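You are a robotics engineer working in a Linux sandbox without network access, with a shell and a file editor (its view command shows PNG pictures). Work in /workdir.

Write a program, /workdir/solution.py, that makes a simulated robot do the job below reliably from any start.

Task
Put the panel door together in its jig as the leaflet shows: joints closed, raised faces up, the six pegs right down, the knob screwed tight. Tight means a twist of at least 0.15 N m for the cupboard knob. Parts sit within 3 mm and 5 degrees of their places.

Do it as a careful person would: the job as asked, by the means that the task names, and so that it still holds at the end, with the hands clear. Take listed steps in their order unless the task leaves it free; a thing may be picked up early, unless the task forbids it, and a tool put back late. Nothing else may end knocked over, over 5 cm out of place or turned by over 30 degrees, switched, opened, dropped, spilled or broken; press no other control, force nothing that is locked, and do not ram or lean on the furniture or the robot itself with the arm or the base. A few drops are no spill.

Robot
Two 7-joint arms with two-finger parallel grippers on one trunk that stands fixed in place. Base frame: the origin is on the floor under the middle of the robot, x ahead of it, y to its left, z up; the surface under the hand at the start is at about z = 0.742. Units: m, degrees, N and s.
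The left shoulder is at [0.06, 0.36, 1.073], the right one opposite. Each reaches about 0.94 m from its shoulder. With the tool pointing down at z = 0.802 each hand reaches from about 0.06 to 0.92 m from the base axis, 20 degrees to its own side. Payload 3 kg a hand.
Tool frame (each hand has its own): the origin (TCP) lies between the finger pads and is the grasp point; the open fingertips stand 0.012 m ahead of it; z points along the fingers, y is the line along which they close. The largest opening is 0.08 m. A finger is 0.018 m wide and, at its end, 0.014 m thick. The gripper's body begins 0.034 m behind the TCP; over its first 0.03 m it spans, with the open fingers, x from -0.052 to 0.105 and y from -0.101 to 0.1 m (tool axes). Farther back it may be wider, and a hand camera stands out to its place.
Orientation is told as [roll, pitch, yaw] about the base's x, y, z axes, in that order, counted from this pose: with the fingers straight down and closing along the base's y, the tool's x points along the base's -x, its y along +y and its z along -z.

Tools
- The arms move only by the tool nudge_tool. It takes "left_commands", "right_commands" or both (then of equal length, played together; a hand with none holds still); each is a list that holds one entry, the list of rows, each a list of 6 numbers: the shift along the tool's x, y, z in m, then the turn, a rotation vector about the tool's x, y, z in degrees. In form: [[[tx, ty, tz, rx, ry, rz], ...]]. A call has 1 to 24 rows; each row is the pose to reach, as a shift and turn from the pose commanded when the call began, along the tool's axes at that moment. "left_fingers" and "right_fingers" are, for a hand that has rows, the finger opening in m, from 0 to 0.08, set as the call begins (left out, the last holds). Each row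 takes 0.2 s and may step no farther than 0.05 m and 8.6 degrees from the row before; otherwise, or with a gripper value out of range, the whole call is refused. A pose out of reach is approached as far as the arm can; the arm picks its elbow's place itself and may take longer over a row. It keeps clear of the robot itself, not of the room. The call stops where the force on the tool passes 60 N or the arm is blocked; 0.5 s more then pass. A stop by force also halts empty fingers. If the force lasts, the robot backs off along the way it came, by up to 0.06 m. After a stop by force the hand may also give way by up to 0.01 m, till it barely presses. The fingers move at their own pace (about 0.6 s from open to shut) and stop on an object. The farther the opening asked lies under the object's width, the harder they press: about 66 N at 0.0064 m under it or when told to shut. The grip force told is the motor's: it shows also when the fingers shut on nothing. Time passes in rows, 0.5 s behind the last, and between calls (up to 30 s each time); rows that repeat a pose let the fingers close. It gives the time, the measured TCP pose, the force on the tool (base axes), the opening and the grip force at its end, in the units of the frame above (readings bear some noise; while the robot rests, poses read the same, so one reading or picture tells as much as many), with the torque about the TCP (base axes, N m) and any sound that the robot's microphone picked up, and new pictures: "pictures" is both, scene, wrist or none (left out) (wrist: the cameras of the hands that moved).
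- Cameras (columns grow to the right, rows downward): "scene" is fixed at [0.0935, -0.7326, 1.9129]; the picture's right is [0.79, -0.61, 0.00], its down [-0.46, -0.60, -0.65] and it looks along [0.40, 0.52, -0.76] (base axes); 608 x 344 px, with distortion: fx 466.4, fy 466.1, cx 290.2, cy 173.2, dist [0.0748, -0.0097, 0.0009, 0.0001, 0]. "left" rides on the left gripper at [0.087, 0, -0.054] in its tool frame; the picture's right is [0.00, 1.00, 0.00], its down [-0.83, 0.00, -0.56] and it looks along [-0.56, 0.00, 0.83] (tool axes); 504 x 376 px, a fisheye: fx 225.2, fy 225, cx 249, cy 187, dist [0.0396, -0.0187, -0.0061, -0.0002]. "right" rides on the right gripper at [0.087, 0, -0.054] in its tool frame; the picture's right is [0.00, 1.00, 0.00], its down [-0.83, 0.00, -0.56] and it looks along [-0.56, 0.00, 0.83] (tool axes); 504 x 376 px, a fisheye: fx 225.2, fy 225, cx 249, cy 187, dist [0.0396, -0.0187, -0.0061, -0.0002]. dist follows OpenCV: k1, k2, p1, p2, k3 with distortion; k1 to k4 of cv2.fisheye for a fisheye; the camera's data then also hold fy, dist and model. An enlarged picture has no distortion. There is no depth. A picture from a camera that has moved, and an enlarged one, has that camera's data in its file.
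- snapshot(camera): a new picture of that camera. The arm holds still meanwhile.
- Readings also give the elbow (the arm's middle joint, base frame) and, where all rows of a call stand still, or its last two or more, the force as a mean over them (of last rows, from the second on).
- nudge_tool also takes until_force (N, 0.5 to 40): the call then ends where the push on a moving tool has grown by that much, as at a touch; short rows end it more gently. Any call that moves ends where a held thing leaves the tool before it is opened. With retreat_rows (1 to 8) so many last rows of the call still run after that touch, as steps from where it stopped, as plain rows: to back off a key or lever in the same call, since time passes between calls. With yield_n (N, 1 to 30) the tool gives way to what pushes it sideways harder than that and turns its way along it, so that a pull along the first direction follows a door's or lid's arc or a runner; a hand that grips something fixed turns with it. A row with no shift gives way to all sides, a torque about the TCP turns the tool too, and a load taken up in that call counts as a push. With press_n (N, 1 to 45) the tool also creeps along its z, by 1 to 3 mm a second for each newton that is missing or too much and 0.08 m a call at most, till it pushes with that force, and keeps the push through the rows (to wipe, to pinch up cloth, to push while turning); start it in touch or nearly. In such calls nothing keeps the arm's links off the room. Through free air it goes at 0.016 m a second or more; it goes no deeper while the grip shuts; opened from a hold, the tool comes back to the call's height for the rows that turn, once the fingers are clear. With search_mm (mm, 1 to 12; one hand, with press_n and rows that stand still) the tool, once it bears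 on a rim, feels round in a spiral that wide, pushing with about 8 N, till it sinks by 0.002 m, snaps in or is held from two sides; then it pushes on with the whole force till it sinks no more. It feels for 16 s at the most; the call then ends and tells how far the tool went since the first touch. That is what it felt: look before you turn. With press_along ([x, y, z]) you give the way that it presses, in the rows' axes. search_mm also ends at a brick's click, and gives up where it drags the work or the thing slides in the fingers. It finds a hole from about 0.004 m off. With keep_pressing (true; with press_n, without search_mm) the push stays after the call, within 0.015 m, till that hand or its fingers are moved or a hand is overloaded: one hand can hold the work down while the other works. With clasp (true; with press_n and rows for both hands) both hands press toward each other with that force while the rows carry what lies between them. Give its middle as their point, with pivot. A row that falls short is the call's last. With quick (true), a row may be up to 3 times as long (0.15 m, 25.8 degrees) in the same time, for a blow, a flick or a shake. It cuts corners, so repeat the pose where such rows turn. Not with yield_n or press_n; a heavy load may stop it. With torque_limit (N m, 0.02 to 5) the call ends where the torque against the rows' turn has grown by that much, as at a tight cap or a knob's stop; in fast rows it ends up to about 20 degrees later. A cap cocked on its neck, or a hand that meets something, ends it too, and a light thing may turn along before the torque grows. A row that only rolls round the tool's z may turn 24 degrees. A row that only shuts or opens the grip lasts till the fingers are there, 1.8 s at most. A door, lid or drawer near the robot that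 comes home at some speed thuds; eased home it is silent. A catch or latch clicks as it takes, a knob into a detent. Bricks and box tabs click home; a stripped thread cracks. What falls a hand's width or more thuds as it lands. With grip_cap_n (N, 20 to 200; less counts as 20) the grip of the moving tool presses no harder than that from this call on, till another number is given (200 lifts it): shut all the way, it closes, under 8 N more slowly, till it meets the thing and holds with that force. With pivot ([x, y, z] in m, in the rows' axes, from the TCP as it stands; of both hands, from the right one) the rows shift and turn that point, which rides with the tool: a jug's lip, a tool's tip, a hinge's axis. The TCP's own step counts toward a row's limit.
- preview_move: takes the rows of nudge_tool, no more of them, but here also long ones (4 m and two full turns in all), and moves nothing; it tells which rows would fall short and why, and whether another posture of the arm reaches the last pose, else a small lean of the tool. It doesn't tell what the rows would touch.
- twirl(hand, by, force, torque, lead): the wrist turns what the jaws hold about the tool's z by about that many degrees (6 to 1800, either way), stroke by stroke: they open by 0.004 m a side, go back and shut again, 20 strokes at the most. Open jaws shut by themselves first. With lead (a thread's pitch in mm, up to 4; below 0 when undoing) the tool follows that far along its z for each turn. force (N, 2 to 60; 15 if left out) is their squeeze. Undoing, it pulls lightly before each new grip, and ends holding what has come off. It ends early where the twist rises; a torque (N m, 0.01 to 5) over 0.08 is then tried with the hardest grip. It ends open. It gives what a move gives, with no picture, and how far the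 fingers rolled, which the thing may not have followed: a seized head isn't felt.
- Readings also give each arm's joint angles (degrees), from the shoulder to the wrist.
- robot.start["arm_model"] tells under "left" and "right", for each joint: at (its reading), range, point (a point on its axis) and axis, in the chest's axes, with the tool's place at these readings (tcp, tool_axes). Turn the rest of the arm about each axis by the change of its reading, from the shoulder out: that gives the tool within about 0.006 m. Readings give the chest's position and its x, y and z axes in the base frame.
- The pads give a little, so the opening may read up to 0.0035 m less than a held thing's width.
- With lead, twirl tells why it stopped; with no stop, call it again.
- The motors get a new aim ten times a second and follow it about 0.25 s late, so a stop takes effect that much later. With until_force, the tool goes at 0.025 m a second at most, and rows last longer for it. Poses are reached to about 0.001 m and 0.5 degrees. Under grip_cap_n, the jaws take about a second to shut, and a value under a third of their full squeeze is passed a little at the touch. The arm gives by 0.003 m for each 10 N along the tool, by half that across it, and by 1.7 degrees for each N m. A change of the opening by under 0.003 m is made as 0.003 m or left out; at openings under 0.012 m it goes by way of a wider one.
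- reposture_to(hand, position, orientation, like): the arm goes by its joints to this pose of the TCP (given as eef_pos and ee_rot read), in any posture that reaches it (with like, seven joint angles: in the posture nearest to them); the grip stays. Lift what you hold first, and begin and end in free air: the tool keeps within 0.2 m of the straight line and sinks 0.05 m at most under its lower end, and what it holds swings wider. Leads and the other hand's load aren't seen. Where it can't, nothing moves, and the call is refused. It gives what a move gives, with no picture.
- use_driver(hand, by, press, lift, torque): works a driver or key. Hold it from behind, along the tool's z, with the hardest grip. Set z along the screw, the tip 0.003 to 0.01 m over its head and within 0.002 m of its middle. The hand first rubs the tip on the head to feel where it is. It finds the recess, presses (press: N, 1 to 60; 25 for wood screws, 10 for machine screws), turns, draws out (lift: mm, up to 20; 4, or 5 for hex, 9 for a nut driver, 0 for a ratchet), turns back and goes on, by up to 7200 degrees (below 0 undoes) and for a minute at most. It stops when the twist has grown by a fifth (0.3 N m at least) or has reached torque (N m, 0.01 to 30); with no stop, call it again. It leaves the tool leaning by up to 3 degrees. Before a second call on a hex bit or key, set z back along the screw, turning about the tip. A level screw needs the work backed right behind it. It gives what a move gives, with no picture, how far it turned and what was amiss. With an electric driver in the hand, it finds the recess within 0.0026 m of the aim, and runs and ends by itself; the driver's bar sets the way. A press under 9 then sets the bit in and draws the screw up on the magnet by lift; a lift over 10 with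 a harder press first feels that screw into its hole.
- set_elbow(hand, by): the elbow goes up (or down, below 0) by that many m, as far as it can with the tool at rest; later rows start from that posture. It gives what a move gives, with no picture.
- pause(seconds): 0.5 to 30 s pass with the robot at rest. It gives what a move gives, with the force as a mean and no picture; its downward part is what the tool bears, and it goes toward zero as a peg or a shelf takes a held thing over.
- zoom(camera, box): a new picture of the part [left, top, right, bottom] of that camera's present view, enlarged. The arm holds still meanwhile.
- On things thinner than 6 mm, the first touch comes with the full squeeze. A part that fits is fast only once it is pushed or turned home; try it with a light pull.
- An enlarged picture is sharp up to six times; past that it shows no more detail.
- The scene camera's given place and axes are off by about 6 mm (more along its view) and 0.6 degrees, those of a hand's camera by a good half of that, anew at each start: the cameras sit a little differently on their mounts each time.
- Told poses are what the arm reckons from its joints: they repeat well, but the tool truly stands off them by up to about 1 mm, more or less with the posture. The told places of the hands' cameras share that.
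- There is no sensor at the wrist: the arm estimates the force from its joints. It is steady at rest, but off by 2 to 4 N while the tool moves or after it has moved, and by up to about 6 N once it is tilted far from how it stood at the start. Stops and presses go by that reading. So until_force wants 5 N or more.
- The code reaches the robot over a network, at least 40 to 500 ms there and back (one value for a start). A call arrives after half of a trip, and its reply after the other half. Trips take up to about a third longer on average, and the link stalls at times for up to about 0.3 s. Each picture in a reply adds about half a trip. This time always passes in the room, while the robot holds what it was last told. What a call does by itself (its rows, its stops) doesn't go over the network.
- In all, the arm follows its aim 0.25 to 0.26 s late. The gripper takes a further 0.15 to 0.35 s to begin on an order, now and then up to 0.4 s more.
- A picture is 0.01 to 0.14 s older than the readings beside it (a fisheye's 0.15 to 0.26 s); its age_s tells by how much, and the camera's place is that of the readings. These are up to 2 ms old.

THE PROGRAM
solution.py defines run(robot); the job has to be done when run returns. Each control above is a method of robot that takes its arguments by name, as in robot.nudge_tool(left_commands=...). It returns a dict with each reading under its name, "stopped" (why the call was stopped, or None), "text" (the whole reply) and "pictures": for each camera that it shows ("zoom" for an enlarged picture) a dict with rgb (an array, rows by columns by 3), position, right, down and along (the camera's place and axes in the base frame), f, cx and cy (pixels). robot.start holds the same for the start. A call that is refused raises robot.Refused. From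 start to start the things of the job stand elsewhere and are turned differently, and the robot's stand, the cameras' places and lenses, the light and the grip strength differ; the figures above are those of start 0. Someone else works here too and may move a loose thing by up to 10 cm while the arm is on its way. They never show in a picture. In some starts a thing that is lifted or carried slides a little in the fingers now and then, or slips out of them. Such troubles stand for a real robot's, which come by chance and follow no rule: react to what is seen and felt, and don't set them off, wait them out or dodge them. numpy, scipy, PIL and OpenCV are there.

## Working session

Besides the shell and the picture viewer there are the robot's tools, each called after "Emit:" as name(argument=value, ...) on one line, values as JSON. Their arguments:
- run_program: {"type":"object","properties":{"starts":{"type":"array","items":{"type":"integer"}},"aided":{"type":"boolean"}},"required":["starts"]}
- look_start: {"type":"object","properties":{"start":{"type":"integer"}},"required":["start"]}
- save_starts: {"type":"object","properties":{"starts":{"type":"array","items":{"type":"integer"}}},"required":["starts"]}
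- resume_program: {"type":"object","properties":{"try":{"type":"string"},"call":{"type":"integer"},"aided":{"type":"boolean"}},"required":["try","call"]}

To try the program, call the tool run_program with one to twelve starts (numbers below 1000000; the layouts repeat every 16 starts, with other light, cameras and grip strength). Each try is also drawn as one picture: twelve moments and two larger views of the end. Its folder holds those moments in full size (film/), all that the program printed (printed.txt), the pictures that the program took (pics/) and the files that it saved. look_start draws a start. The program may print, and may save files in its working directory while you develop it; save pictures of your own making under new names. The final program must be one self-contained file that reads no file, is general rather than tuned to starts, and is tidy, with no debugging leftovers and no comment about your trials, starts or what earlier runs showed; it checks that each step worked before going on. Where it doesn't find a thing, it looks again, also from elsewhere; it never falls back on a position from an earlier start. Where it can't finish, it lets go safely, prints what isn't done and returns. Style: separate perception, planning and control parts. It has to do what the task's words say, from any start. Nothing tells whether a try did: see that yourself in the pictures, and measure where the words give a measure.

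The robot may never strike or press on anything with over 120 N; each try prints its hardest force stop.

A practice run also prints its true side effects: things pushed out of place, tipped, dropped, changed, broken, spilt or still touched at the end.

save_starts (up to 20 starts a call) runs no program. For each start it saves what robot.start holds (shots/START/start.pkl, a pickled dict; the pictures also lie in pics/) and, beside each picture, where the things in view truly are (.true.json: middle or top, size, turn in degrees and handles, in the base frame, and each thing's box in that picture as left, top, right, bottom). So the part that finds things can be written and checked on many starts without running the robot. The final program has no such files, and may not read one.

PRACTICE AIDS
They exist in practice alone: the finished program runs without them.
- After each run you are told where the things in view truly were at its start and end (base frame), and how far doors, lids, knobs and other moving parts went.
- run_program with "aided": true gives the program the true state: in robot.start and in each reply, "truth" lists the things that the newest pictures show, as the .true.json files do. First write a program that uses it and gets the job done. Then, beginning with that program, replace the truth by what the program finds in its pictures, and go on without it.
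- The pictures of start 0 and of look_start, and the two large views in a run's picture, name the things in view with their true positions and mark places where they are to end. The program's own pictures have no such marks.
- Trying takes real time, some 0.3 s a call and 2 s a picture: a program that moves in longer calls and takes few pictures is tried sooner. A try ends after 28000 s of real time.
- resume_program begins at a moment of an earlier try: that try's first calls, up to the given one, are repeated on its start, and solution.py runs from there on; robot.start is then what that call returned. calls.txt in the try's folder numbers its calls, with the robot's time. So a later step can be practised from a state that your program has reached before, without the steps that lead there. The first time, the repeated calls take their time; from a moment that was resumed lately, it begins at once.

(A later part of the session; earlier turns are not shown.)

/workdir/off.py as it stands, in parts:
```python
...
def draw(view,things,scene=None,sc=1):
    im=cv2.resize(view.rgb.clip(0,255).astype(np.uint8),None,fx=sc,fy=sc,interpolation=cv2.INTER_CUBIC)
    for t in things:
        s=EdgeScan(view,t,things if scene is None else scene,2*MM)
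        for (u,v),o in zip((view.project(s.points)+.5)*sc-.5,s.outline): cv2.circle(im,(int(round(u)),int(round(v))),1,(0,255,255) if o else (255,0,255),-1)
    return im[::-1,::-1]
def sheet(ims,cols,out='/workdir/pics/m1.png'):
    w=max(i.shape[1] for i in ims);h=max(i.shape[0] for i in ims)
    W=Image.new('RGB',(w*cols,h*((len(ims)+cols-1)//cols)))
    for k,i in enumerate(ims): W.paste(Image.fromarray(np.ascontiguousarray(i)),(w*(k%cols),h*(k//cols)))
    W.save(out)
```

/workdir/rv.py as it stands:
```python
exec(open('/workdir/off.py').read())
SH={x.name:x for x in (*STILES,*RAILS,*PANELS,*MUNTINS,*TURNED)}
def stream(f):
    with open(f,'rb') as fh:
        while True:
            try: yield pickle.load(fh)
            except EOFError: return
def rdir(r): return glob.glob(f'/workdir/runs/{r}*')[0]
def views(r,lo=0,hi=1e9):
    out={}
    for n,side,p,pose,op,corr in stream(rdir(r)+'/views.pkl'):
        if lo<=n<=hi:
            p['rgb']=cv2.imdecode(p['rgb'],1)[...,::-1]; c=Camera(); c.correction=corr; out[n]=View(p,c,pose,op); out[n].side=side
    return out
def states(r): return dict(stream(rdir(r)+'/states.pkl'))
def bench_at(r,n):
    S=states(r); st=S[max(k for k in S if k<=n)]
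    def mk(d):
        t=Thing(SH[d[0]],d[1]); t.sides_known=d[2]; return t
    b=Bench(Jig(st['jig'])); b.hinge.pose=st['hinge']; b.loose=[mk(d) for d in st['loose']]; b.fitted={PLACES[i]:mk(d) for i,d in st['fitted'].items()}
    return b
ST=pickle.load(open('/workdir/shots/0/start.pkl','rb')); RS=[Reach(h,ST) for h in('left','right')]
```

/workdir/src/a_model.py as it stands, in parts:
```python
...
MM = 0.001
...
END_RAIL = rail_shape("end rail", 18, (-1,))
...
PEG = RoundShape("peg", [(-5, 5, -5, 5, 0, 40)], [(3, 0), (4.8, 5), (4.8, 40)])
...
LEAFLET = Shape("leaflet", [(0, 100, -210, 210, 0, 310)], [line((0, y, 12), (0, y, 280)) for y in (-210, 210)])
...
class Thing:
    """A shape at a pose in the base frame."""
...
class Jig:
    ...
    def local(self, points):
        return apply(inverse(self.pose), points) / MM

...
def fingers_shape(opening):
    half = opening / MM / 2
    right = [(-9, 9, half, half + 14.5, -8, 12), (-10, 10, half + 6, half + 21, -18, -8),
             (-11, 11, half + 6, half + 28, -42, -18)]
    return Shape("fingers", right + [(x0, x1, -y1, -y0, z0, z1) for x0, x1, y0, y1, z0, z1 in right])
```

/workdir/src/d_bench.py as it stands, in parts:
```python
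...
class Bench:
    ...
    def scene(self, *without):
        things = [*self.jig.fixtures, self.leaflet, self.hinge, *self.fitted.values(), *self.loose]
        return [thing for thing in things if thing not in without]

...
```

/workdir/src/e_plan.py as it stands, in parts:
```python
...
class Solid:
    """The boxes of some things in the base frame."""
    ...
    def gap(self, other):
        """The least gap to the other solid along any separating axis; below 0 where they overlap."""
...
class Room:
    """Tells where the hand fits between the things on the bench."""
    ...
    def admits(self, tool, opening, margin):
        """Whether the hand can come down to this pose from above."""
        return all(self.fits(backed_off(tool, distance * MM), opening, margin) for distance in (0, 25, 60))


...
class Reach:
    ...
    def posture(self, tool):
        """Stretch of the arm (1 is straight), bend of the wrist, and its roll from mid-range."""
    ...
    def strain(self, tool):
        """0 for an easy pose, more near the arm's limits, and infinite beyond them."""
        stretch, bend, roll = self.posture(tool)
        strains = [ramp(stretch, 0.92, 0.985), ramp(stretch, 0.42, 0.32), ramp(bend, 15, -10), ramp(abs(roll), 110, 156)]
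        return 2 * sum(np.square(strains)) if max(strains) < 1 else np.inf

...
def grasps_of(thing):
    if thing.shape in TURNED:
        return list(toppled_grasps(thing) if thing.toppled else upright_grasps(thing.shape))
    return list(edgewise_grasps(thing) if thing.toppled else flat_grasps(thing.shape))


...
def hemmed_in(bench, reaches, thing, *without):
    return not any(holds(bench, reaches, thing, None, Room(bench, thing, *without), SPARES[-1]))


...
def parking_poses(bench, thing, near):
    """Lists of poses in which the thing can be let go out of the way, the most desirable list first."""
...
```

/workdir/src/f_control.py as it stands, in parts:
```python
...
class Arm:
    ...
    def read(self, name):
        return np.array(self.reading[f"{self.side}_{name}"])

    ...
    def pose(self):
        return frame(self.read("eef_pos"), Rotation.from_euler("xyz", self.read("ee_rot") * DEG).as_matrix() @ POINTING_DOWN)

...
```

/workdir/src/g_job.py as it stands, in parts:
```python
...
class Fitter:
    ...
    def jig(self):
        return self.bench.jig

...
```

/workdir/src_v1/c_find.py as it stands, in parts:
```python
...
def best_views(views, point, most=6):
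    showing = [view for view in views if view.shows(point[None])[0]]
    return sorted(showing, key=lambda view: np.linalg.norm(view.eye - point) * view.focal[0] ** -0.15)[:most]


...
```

View /workdir/pics/m1.png

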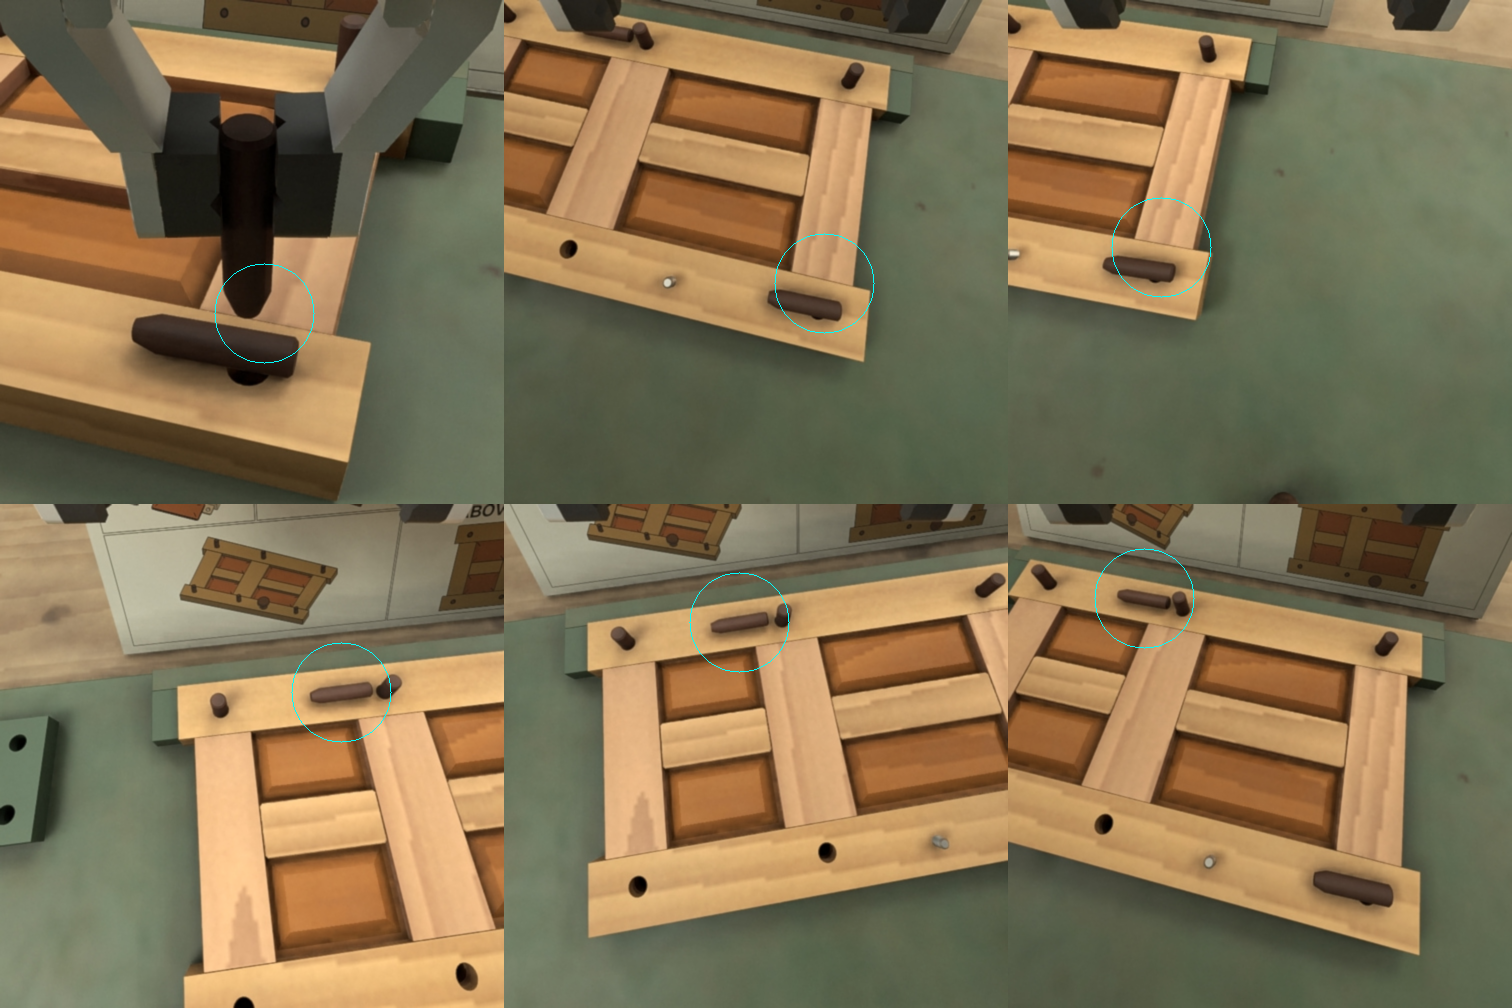

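```bash
cd /workdir && python - <<'E'
s=open('rv.py').read()
s=s.replace("    return b\n","    if st.get('leaflet',(0,))[0]: b.leaflet=Thing(LEAFLET,st['leaflet'][1])\n    return b\n")
open('rv.py','w').write(s)
E
cat > t30.py <<'E'
exec(open('rv.py').read())
b=bench_at('016_start45',817); t=[x for x in b.loose if x.shape is PEG][0]
print(t.middle, t.pose, b.jig.local(b.leaflet.middle), hemmed_in(b,RS,t))
room=Room(b,t)
for g in grasps_of(t):
    tool=t.pose@g.pose
    print(tool[:3,2], np.array(RS[0].posture(tool)), round(RS[0].strain(tool),2), room.admits(tool,g.width+14*MM,3.5*MM))
print([len(l) for l in parking_poses(b,t,t.middle)])
E
python t30.py | awk 'NR<8 || NR%4==0' | cut -c1-150; awk -F'[][ ]' '$2>=120 && $2<=330' runs/016_start45/log.txt | grep -v joints | cut -c1-170; grep -v joints runs/016_start34/log.txt | head -8 | cut -c1-170
```

```text
[0.77 0.43 0.76] [[ 0.    1.    0.08  0.77]
 [-0.    0.08 -1.    0.45]
 [-1.    0.    0.    0.76]
 [ 0.    0.    0.    1.  ]] [195.75   0.52  97.23] True
[-0.07  0.82 -0.57] [  0.93  74.95 -25.56] 0.09 False
[-0.06  0.76 -0.64] [  0.92  71.77 -26.75] 0.01 False
[-0.06  0.7  -0.71] [  0.92  68.87 -28.08] 0.0 False
[-0.05  0.64 -0.77] [  0.91  66.26 -29.55] 0.0 False
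[-0.03  0.34 -0.94] [  0.89  58.67 -36.69] 0.0 False
[-0.  0. -1.] [  0.88  55.97 -45.11] 0.0 False
[ 0.01 -0.09 -1.  ] [  0.88  56.2  132.74] 0.49 False
[-0.02  0.26 -0.97] [  0.88  57.52 141.28] 0.92 False
[-0.05  0.57 -0.82] [  0.9   63.93 148.84] 1.43 False
[-0.07  0.82 -0.57] [  0.93  74.95 154.44] 1.95 False
[ 0. -0. -1.] [   0.89   56.97 -136.14] 0.65 False
[ 0. -0. -1.] [ 0.88 55.51 43.85] 0.0 False
[128 182s]    found end rail@[ 17.3 452.2   8.3] yaw 3.3 tilt 98 s0.61 groove?
[128 182s] SETBACK the end rail was not where it had been
[129 193s] FIND AGAIN []
[129 193s] PARK end rail@[ 17.3 452.2   8.3] yaw 3.3 tilt 98 s0.61
[129 193s] MOVE end rail@[ 17.3 452.2   8.3] yaw 3.3 tilt 98 s0.61
[129 193s]    plan ('left', [-20.0, -18.0, 10.0], 'lean', 0, 'open', 27, 'goal', [-262.9, 286.0, 32.2])
[132 196s]    refit end rail@[ 17.3 452.2   8.3] yaw 3.3 tilt 98 s0.26 moved [0. 0. 0.] [0. 0. 0.]
[132 196s] FIND AGAIN ['end rail']
[144 205s]    found end rail@[ 17.4 452.6   7. ] yaw 3.3 tilt 97 s0.62 groove?
[144 205s] SETBACK the end rail was not where it had been
[145 216s] FIND AGAIN []
[145 216s] PARK end rail@[ 17.4 452.6   7. ] yaw 3.3 tilt 97 s0.62
[145 216s] MOVE end rail@[ 17.4 452.6   7. ] yaw 3.3 tilt 97 s0.62
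[145 216s]    plan ('left', [-20.0, -18.0, 10.0], 'lean', 0, 'open', 27, 'goal', [-262.9, 286.0, 32.2])
[148 219s]    refit peg@[-33.2 346.3   2. ] yaw 2.9 tilt 0 s0.86 moved [-2.1  1.4  0. ] [0. 0. 0.]
[148 219s]    refit end rail@[ 17.4 452.6   7. ] yaw 3.3 tilt 97 s0.29 moved [0. 0. 0.] [0. 0. 0.]
[148 219s] FIND AGAIN ['end rail']
[197 283s]    refit peg@[-31.7 344.7   2. ] yaw 2.9 tilt 0 s0.83 moved [ 1.5 -1.6  0. ] [0. 0. 0.]
[197 283s]    found end rail@[ 15.5 474.6   6.3] yaw 3.5 tilt 90 s0.63 groove?
[197 283s] SETBACK the end rail was not where it had been
[198 300s] FIND AGAIN []
[198 300s] PARK end rail@[ 15.5 474.6   6.3] yaw 3.5 tilt 90 s0.63
[198 300s] MOVE end rail@[ 15.5 474.6   6.3] yaw 3.5 tilt 90 s0.63
[198 300s]    plan ('left', [-20.0, 18.0, 10.0], 'lean', 0, 'open', 34, 'goal', [-240.9, 374.0, 32.2])
[203 310s]    refit end rail@[ 17.3 474.8   6.3] yaw 3.6 tilt 90 s0.56 moved [1.9 0.3 0. ] [-0.   0.   0.1]
[205 313s]    feel False left [-0.3  0.4  0.6] F [-1.   0.2  0.8]
[211 322s]    in hand end rail  [1.  0.2 1.2] [ 1.  -0.3 -0.4] 0.8 width 19.3
[213 325s]    feel False left [-0.2  0.3 -0. ] F [-1.  -1.   0.4]
[215 327s] FIND AGAIN ['end rail']
[227 338s]    found end rail@[-269.6  375.2   19.1] yaw 90.4 tilt 95 s0.71 groove?
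[227 338s] PARK end rail@[-269.6  375.2   19.1] yaw 90.4 tilt 95 s0.71
[227 338s] MOVE end rail@[-269.6  375.2   19.1] yaw 90.4 tilt 95 s0.71
[227 338s]    plan ('left', [20.0, 18.0, 10.0], 'lean', 0, 'open', 27, 'goal', [-262.9, 286.0, 32.2])
[230 357s]    refit end rail@[-269.6  375.2   19.1] yaw 90.4 tilt 95 s0.33 moved [0. 0. 0.] [0. 0. 0.]
[230 357s] FIND AGAIN ['end rail']
[242 367s]    refit peg@[-33.  301.3   2. ] yaw 2.9 tilt 0 s0.89 moved [-1.9 -1.7  0. ] [ 0.  0. -0.]
[242 367s]    refit peg@[  8.  259.1   2. ] yaw 2.9 tilt 0 s0.91 moved [-2.8 -1.9  0. ] [ 0.  0. -0.]
[242 367s]    refit peg@[-33.4 343.    2. ] yaw 2.9 tilt 0 s0.93 moved [-1.7 -1.7  0. ] [0. 0. 0.]
[242 367s]    refit peg@[  8.  300.9   2. ] yaw 2.9 tilt 0 s0.95 moved [-2.7 -2.1  0. ] [ 0.  0. -0.]
[242 367s]    found end rail@[-269.   375.3   18.3] yaw 90.3 tilt 92 s0.76 groove?
[242 367s] SETBACK the end rail was not where it had been
[243 381s] FIND AGAIN []
[243 381s] PARK end rail@[-269.   375.3   18.3] yaw 90.3 tilt 92 s0.76
[243 381s] MOVE end rail@[-269.   375.3   18.3] yaw 90.3 tilt 92 s0.76
[243 381s]    plan ('left', [20.0, 18.0, 10.0], 'lean', 0, 'open', 27, 'goal', [-262.9, 286.0, 32.2])
[246 386s]    refit peg@[-33.2 302.7   2. ] yaw 2.9 tilt 0 s0.92 moved [-0.2  1.4  0. ] [0. 0. 0.]
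[246 386s]    refit end rail@[-268.9  374.    18.3] yaw 90.6 tilt 92 s0.50 moved [ 0.1 -1.3  0. ] [ 0.  -0.   0.3]
[248 390s]    feel False left [0.2 0.6 0. ] F [-1.6  0.8  0.2]
[254 401s]    in hand end rail SLID [-1.7 -0.6  8.8] [1.4 8.6 0.6] 0.63 width 19.6
[256 404s]    feel False left [ 0.2  0.3 -0.5] F [-1.5 -1.7  1.6]
[258 406s] FIND AGAIN ['end rail']
[270 417s]    refit knob stile@[-257.9    0.3    0. ] yaw -0.5 tilt 0 s0.87 moved [-2.7  0.4  0. ] [ 0.   0.  -0.5]
[270 417s]    refit short muntin@[-186.3  -26.7    0. ] yaw -22.0 tilt 0 s0.82 moved [-3.2  0.   0. ] [ 0.   0.  -0.7]
[270 417s]    refit peg@[-10.  223.6   0. ] yaw 2.9 tilt 0 s0.72 moved [-0.1 -2.3  0. ] [ 0.  0. -0.]
[270 417s]    found end rail@[-261.7  282.8   17.9] yaw 98.7 tilt 90 s0.66 groove?
[270 417s] PARK end rail@[-261.7  282.8   17.9] yaw 98.7 tilt 90 s0.66
[270 417s] MOVE end rail@[-261.7  282.8   17.9] yaw 98.7 tilt 90 s0.66
[270 417s]    plan ('left', [-20.0, -18.0, 10.0], 'lean', 0, 'open', 27, 'goal', [-262.9, 286.0, 32.2])
[273 434s]    refit end rail@[-261.6  283.5   17.9] yaw 98.8 tilt 90 s0.50 moved [0.1 0.7 0. ] [ 0.  -0.   0.1]
[275 438s]    feel False left [0.4 0.4 0.3] F [-0.3 -0.9  1.3]
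[280 443s]    in hand end rail SLID [-0.1 -0.5  2.3] [1.1 4.6 0.3] 0.76 width 19.4
[282 445s]    feel False left [ 0.1 -0.1  0.1] F [ 0.4 -1.5  0.4]
[284 447s] FIND AGAIN ['end rail']
[296 458s]    refit knob stile@[-255.4    0.3    0. ] yaw -0.1 tilt 0 s0.86 moved [2.5 0.  0. ] [0.  0.  0.4]
[296 458s]    refit short muntin@[-182.9  -26.1    0. ] yaw -21.2 tilt 0 s0.88 moved [3.4 0.6 0. ] [0.  0.  0.8]
[296 458s]    refit peg@[ -9.5 225.8   0. ] yaw 2.9 tilt 0 s0.75 moved [0.5 2.2 0. ] [ 0.  0. -0.]
[296 458s]    refit peg@[  9.1 260.9   2. ] yaw 2.9 tilt 0 s0.89 moved [1.1 1.8 0. ] [ 0.  0. -0.]
[296 458s]    refit peg@[-29.1 344.9   2. ] yaw 2.9 tilt 0 s0.66 moved [4.3 1.8 0. ] [0. 0. 0.]
[296 458s]    refit peg@[  8.9 302.7   2. ] yaw 2.9 tilt 0 s0.92 moved [0.9 1.8 0. ] [ 0.  0. -0.]
[296 458s]    found end rail@[-289.4  281.7   11.8] yaw 91.8 tilt 94 s0.67 groove?
[296 458s] PARK end rail@[-289.4  281.7   11.8] yaw 91.8 tilt 94 s0.67
[296 458s] MOVE end rail@[-289.4  281.7   11.8] yaw 91.8 tilt 94 s0.67
[296 458s]    plan ('right', [-20.0, 18.0, 10.0], 'lean', 0, 'open', 34, 'goal', [-249.1, 286.0, 14.2])
[301 481s]    refit end rail@[-289.4  281.7   11.8] yaw 91.8 tilt 94 s0.40 moved [0. 0. 0.] [0. 0. 0.]
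[301 481s] FIND AGAIN ['end rail']
[315 497s]    found end rail@[-288.1  283.3   17.7] yaw 91.3 tilt 92 s0.75 groove?
[315 497s] SETBACK the end rail was not where it had been
[316 510s] FIND AGAIN []
[316 510s] PARK end rail@[-288.1  283.3   17.7] yaw 91.3 tilt 92 s0.75
[316 510s] MOVE end rail@[-288.1  283.3   17.7] yaw 91.3 tilt 92 s0.75
[316 510s]    plan ('right', [0.0, 18.0, 10.0], 'lean', 0, 'open', 34, 'goal', [-249.1, 286.0, 14.2])
[321 522s]    refit end rail@[-287.9  282.4   17.7] yaw 91.4 tilt 92 s0.70 moved [ 0.2 -0.9  0. ] [-0.  -0.   0.1]
[323 525s]    feel False left [-0.7 -0.4  0.9] F [-0.3 -1.7  0. ]
[329 531s]    in hand end rail  [-0.8  0.7 -2.1] [-0.6  0.  -0. ] 0.87 width 19.4
[23 35s] calibrated 0.89 [-2.   0.  -2.1] [-0.08, -0.18, -0.05] end rail@[-123.   173.8   -1.9] yaw 8.7 tilt 0 s0.89
[40 62s] SETBACK the right camera cannot be calibrated
[66 103s] calibrated 0.89 [-1.6  0.3 -2.4] [-0.07, -0.28, 0.02] end rail@[-121.6  173.7   -0.9] yaw 8.6 tilt 0 s0.89
[83 130s] SETBACK the right camera cannot be calibrated
[109 172s] calibrated 0.89 [-2.4  0.3 -2.2] [-0.03, -0.02, -0.26] end rail@[-122.6  173.2   -0.4] yaw 8.5 tilt 0 s0.90
[126 199s] SETBACK the right camera cannot be calibrated
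[153 242s] calibrated 0.88 [-3.   1.  -3.2] [0.05, 0.16, -0.65] end rail@[-119.9  174.6   -0.8] yaw 8.6 tilt 0 s0.89
[170 270s] SETBACK the right camera cannot be calibrated
```

```bash
cd /workdir && for s in 0 33 37 38 39 43 44 45 47; do echo == $s; grep -E "calibrated|refined| jig " runs/016_start$s/log.txt | cut -c1-130; done; grep -h "DONE peg" runs/016*/log.txt | sed 's/.*peg@//' | cut -c1-24 | tr '\n' ' '; grep -h -c search_mm runs/016*/log.txt | tr '\n' ' '
```

```text
== 0
[23 35s] calibrated 0.85 [-3.8  2.1 -3.8] [-0.29, 0.35, -0.26] end rail@[-195.4  256.6   -0.1] yaw 154.9 tilt 0 s0.93
[44 70s] calibrated 0.91 [4.7 4.  1.3] [0.24, -0.14, 0.36] short panel@[ -10.1 -236.     4. ] yaw -0.2 tilt 0 s0.94
[83 119s] jig 0.67 [732.1  75.3 752.6] -0.92
[83 119s] refined [-2.4  2.4 -3.8] [-0.2, -0.06, 0.11]
[83 119s] refined [3.9 3.2 1.4] [0.07, 0.12, -0.04]
[83 119s] jig 0.93 [730.8  75.1 753.5] -1.0
== 33
[24 34s] calibrated 0.86 [-4.8  1.3 -7.1] [-0.61, 0.95, -1.06] end rail@[-167.5  226.8    1.1] yaw 0.1 tilt 0 s0.84
[45 63s] calibrated 0.87 [ 1.3  3.1 -6. ] [0.52, 0.41, -0.83] short panel@[ -92.8 -233.8    3.3] yaw 0.1 tilt 0 s0.88
[86 105s] jig 0.52 [790.5 129.6 743.1] -0.29
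[86 105s] refined [-2.9  2.  -6.4] [-0.39, 0.4, -0.48]
[86 105s] refined [ 2.7  2.7 -6.3] [0.41, 0.05, -0.38]
[86 105s] jig 0.73 [789.2 128.9 744.5] -0.76
== 37
[22 30s] calibrated 0.88 [-1.8 -0.3 -1.2] [0.18, 0.11, 0.01] end rail@[-177.5  216.    -1. ] yaw 12.7 tilt 0 s0.90
[43 61s] calibrated 0.76 [1.5 2.  0.4] [0.06, 0.0, -0.33] long panel@[ -12.9 -365.4   -1.1] yaw -0.5 tilt 0 s0.93
[83 105s] jig 0.94 [717.4  34.8 748.6] -0.58
[83 105s] refined [-1.1  0.3 -1.4] [0.27, -0.08, 0.19]
[83 105s] refined [1.9 1.7 0.4] [-0.01, -0.08, -0.34]
[83 105s] jig 0.95 [717.4  34.7 748.7] -0.63
== 38
[22 33s] calibrated 0.89 [ 2.4 -2.4 -1.2] [-0.5, 0.09, -0.17] lock rail@[-149.4  352.3   -1.2] yaw -5.1 tilt 0 s0.90
[41 63s] calibrated 0.91 [-2.2  3.3  1.2] [0.01, 0.22, -0.41] short panel@[-110.6 -228.    -1.5] yaw -26.1 tilt 0 s0.91
[79 107s] jig 0.82 [640.3 136.6 743.4] 2.72
[79 107s] refined [ 2.5 -1.9 -1.3] [-0.43, 0.08, -0.35]
[79 107s] refined [-1.2  2.8  1.9] [-0.06, -0.08, -0.06]
[79 107s] jig 0.88 [640.9 136.1 743. ] 2.68
== 39
[22 28s] calibrated 0.88 [-0.3  2.4 -5.2] [-0.17, 0.13, 0.27] lock rail@[-164.   300.1   -1.9] yaw -0.1 tilt 0 s0.89
[43 57s] calibrated 0.87 [-4.4 -0.8 -0.6] [0.49, -0.15, -0.01] short panel@[  -3.8 -221.8    4.7] yaw -0.2 tilt 0 s0.94
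[82 97s] jig 0.78 [718.5   3.1 745.6] -0.97
[82 97s] refined [-0.8  2.4 -4.9] [-0.17, 0.35, -0.08]
[82 97s] refined [-4.8 -1.6 -0.2] [0.3, -0.01, -0.23]
[82 97s] jig 0.88 [718.9   3.4 745.4] -0.75
== 43
[23 34s] calibrated 0.87 [-3.2 -0.3 -3.7] [-0.13, 0.2, 0.17] end rail@[-143.8  150.3   -0.2] yaw 120.8 tilt 0 s0.93
[44 68s] calibrated 0.73 [-0.9  1.8 -5.2] [0.24, 0.04, 0.12] short panel@[  -9.3 -228.2   -3. ] yaw -0.2 tilt 0 s0.95
[84 117s] jig 0.91 [747.2  79.3 746.6] -6.35
[84 117s] refined [-2.6  0.1 -3.5] [-0.01, 0.05, 0.28]
[84 117s] refined [ 0.2  0.6 -4.3] [-0.05, -0.25, -0.02]
[84 117s] jig 0.95 [747.3  78.9 746.1] -6.3
== 44
[22 31s] calibrated 0.89 [-1.2  1.8 -2.2] [-0.06, -0.39, 0.51] lock rail@[-163.1  299.8   -0.5] yaw 180.0 tilt 0 s0.91
[43 64s] calibrated 0.88 [ 2.8 -0.5 -7.5] [0.19, -0.45, 0.56] short panel@[-100.9 -214.7   -5.7] yaw 35.2 tilt 0 s0.93
[84 111s] jig 0.69 [765.6  82.  754.1] -2.85
[84 111s] refined [-1.9  2.2 -1.9] [0.04, -0.15, 0.02]
[84 111s] refined [ 2.8 -1.  -7.3] [0.05, -0.42, 0.21]
[84 111s] jig 0.94 [765.8  82.1 753.6] -2.61
== 45
[22 29s] calibrated 0.77 [-3.4  0.7 -4.2] [-0.11, 0.3, -0.31] lock rail@[-162.7  338.3    0.5] yaw 92.8 tilt 0 s0.90
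[44 59s] calibrated 0.92 [-2.6  1.9 -0.5] [0.23, -0.07, 0.04] short muntin@[-185.7  -28.8    5.3] yaw -21.6 tilt 0 s0.95
[83 100s] jig 0.85 [733.2  49.8 759.2] -2.94
[83 100s] refined [-2.2  0.7 -3.9] [-0.1, -0.07, -0.15]
[83 100s] refined [-2.5  1.5 -0.5] [0.12, -0.04, -0.12]
[83 100s] jig 0.92 [732.8  49.5 759.5] -2.88
== 47
[23 30s] calibrated 0.89 [-3.1 -3.1 -2.9] [-0.13, 0.16, -0.1] end rail@[-103.4  244.7   -0.7] yaw 77.5 tilt 0 s0.92
[43 60s] calibrated 0.84 [ 3.8  1.5 -0.1] [0.29, -0.2, -0.0] long panel@[-100.1 -365.9    1.6] yaw 0.1 tilt 0 s0.94
[82 101s] jig 0.87 [752.  111.7 749.2] 4.31
[82 101s] refined [-2.6 -2.4 -3.1] [-0.0, 0.04, -0.12]
[82 101s] refined [ 3.   1.  -0.5] [0.13, 0.03, -0.01]
[82 101s] jig 0.88 [751.7 111.8 750.2] 4.31
[  16.8 -129.9    0.6] y [16.7 20.6  0.6] yaw -0. [ 17.  130.3   0.5] yaw  [-131.7 -129.5    0.6] y [-131.1   21.7    0.5] y [-131.2  131.1    0.5] y [  16.2 -129.6    0. ] y [16.  20.4  0. ] yaw -0. [ 16.  130.2   0.6] yaw  [-131.6 -129.1    0.2] y [-132.4   20.5    0.1] y [-132.4  130.2    0.3] y [  16.4 -130.2    0.5] y [15.9 20.   0.5] yaw 0.0 [ 15.8 129.6   0.5] yaw  [-131.4 -129.9    0.4] y [  16.5 -130.4    0. ] y [16.9 19.5  0.2] yaw 0.0 [ 17.  129.9   0.2] yaw  [-130.8 -130.5    0.3] y [-134.9   20.9    0. ] y [-132.   130.9    0.2] y [  14.7 -129.9    0.3] y [14.6 20.1  0. ] yaw -0. [ 14.4 129.2   0.1] yaw  [-133.6 -128.3    0.2] y [-133.7   20.6    0. ] y 2 1 0 2 0 2 0 0 2 0 
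```

```bash
cd /workdir && cat > t30.py <<'E'
exec(open('rv.py').read())
ims=[]
r='016_start45'
for n in (132,203,230,246):
    V=views(r,n,n); b=bench_at(r,n); t=[x for x in b.loose if x.shape is END_RAIL and x.toppled][0]
    ims.append(draw(V[n],[t],b.scene()))
V=views(r,806,817); b=bench_at(r,817); t=[x for x in b.loose if x.shape is PEG][0]
for v in best_views([v for v in V.values() if not v.fisheye],t.middle,2): ims.append(draw(v,[t],b.scene()))
for x in b.scene(t): 
    if Solid([x]).gap(Solid([t]))<0.06: print(x.shape.name,b.jig.local(x.middle))
g=grasps_of(t)[12]; tool=t.pose@g.pose; room=Room(b,t)
print(Solid([Thing(fingers_shape(0.024),tool)]).gap(room.ground),b.jig.local(t.cloud)[:,2].min())
sheet(ims,3)
E
python t30.py
```

```text
peg holder [-10. 303.   8.]
0.000999999999833346 0.0
```

View /workdir/pics/m1.png

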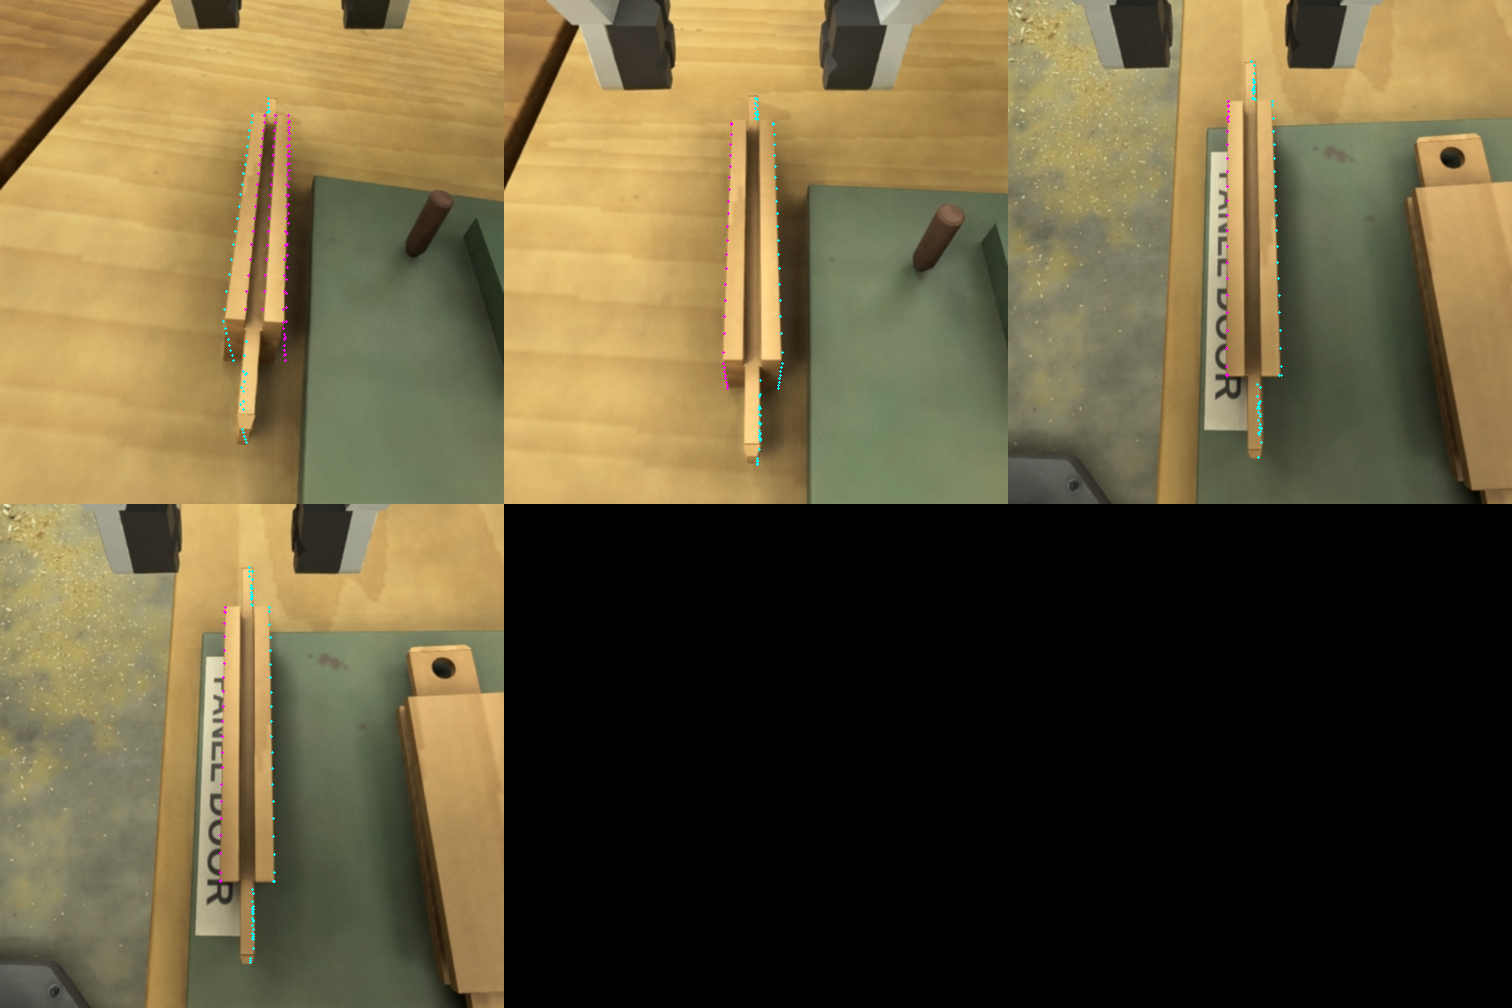

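```bash
cd /workdir && cat > t31.py <<'E'
import glob,re,sys
import numpy as np
for f in sorted(glob.glob(f'runs/{sys.argv[1]}*/log.txt')):
    L=[l.strip() for l in open(f) if 'joints' not in l]
    for i,l in enumerate(L):
        if 'in hand' in l and 'peg' not in l and 'hand knob  ' not in l:
            name=re.search('in hand (\w+ ?\w*)',l).group(1)
            nx=[x for x in L[i+1:i+9] if 'refit '+name in x][:1]
            fe=[x for x in L[i+1:i+4] if 'feel' in x][:1]
            if not nx: continue
            m=np.array(re.search(r'moved \[(.*?)\] \[(.*?)\]',nx[0]).expand(r'\1 \2').split(),float)
            if 'SLID' in l or np.abs(m[:2]).max()>2.2 or abs(m[5])>1 or 'True' in fe[0] and float(re.search(r'left \[(.*?)\]',fe[0]).group(1).split()[2])<-2.5:
                pl=[x for x in L[:i] if 'plan' in x][-1]
                print(f[5:17],re.sub(' +',' ',l)[:90],'|',re.sub(' +',' ',fe[0].split('feel')[1].split('F [')[0]),'| moved',m[[0,1,5]],pl.split('plan')[1][:38])
E
python t31.py 01 | cut -c1-220
```

```text
/workdir/t31.py:7: SyntaxWarning: invalid escape sequence '\w'
  name=re.search('in hand (\w+ ?\w*)',l).group(1)
Traceback (most recent call last):
<unknown>:2: SyntaxWarning: invalid escape sequence '\w'
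<unknown>:1: SyntaxWarning: invalid escape sequence '\w'
  File "/workdir/t31.py", line 7, in <module>
    name=re.search('in hand (\w+ ?\w*)',l).group(1)
         ^^^^^^^^^^^^^^^^^^^^^^^^^^^^^^^^^^^^^^^
AttributeError: 'NoneType' object has no attribute 'group'
```

```bash
cd /workdir && sed -i "s/re.search('in hand/re.search(r'in hand/" t31.py && python t31.py 016 | cut -c1-220
```

```text
016_start33/ [407 623s] in hand long panel [ 0.1 -0. -1.8] [-0.4 -1.7 0.2] 0.74 width 54.0 |  False left [-0.2 0.1 -0.7]  | moved [-1.5  2.3  0.1]  ('right', [0.0, 0.0, 16.0], 'lean', -
016_start37/ [339 531s] in hand short panel SLID [ 6.3 -0.1 -1.5] [-0.1 -1.4 0.2] 0.76 width 53.7 |  True left [-0.5 -1. -2.7]  | moved [-0.4  1.8  0.1]  ('right', [0.0, 0.0, 15.0], 'lean', 0
016_start37/ [430 666s] in hand knob stile SLID [ 1.9 -0.5 -3.3] [ 0. 6.4 -2.2] 0.49 width 36.0 |  True left [-0.4 0.2 -5.2]  | moved [-0.5  1.2 -2.1]  ('right', [0.0, -15.0, 15.0], 'lean',
016_start37/ [447 689s] in hand knob stile SLID [ 3.2 -0.6 -3.4] [ 0.1 6.2 -2.3] 0.49 width 36.0 |  True left [ 0.4 0.5 -5.4]  | moved [-1.4  1.6 -2.1]  ('right', [0.0, -15.0, 15.0], 'lean',
016_start37/ [464 711s] in hand knob stile SLID [ 3.4 -0.4 -3.2] [-0. 6.3 -2.2] 0.46 width 36.0 |  True left [ -0.7 -0.1 -11.1]  | moved [0. 0. 0.]  ('right', [0.0, -15.0, 15.0], 'lean',
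016_start43/ [229 368s] in hand short panel [1.3 0.6 2.5] [ 0.1 -1.4 -0.1] 0.75 width 53.8 |  True left [ 0.7 0.4 -4.7]  | moved [-0.   0.1  0.1]  ('left', [0.0, 0.0, 15.0], 'lean', 0,
016_start44/ [110 180s] in hand lock rail [-0.6 -0.2 2.8] [ 0.4 -0.9 0.3] 0.56 width 43.3 |  True left [-0.3 0. -4.8]  | moved [ 0.7  0.  -0.2]  ('left', [0.0, 0.0, 15.0], 'lean', 0,
```

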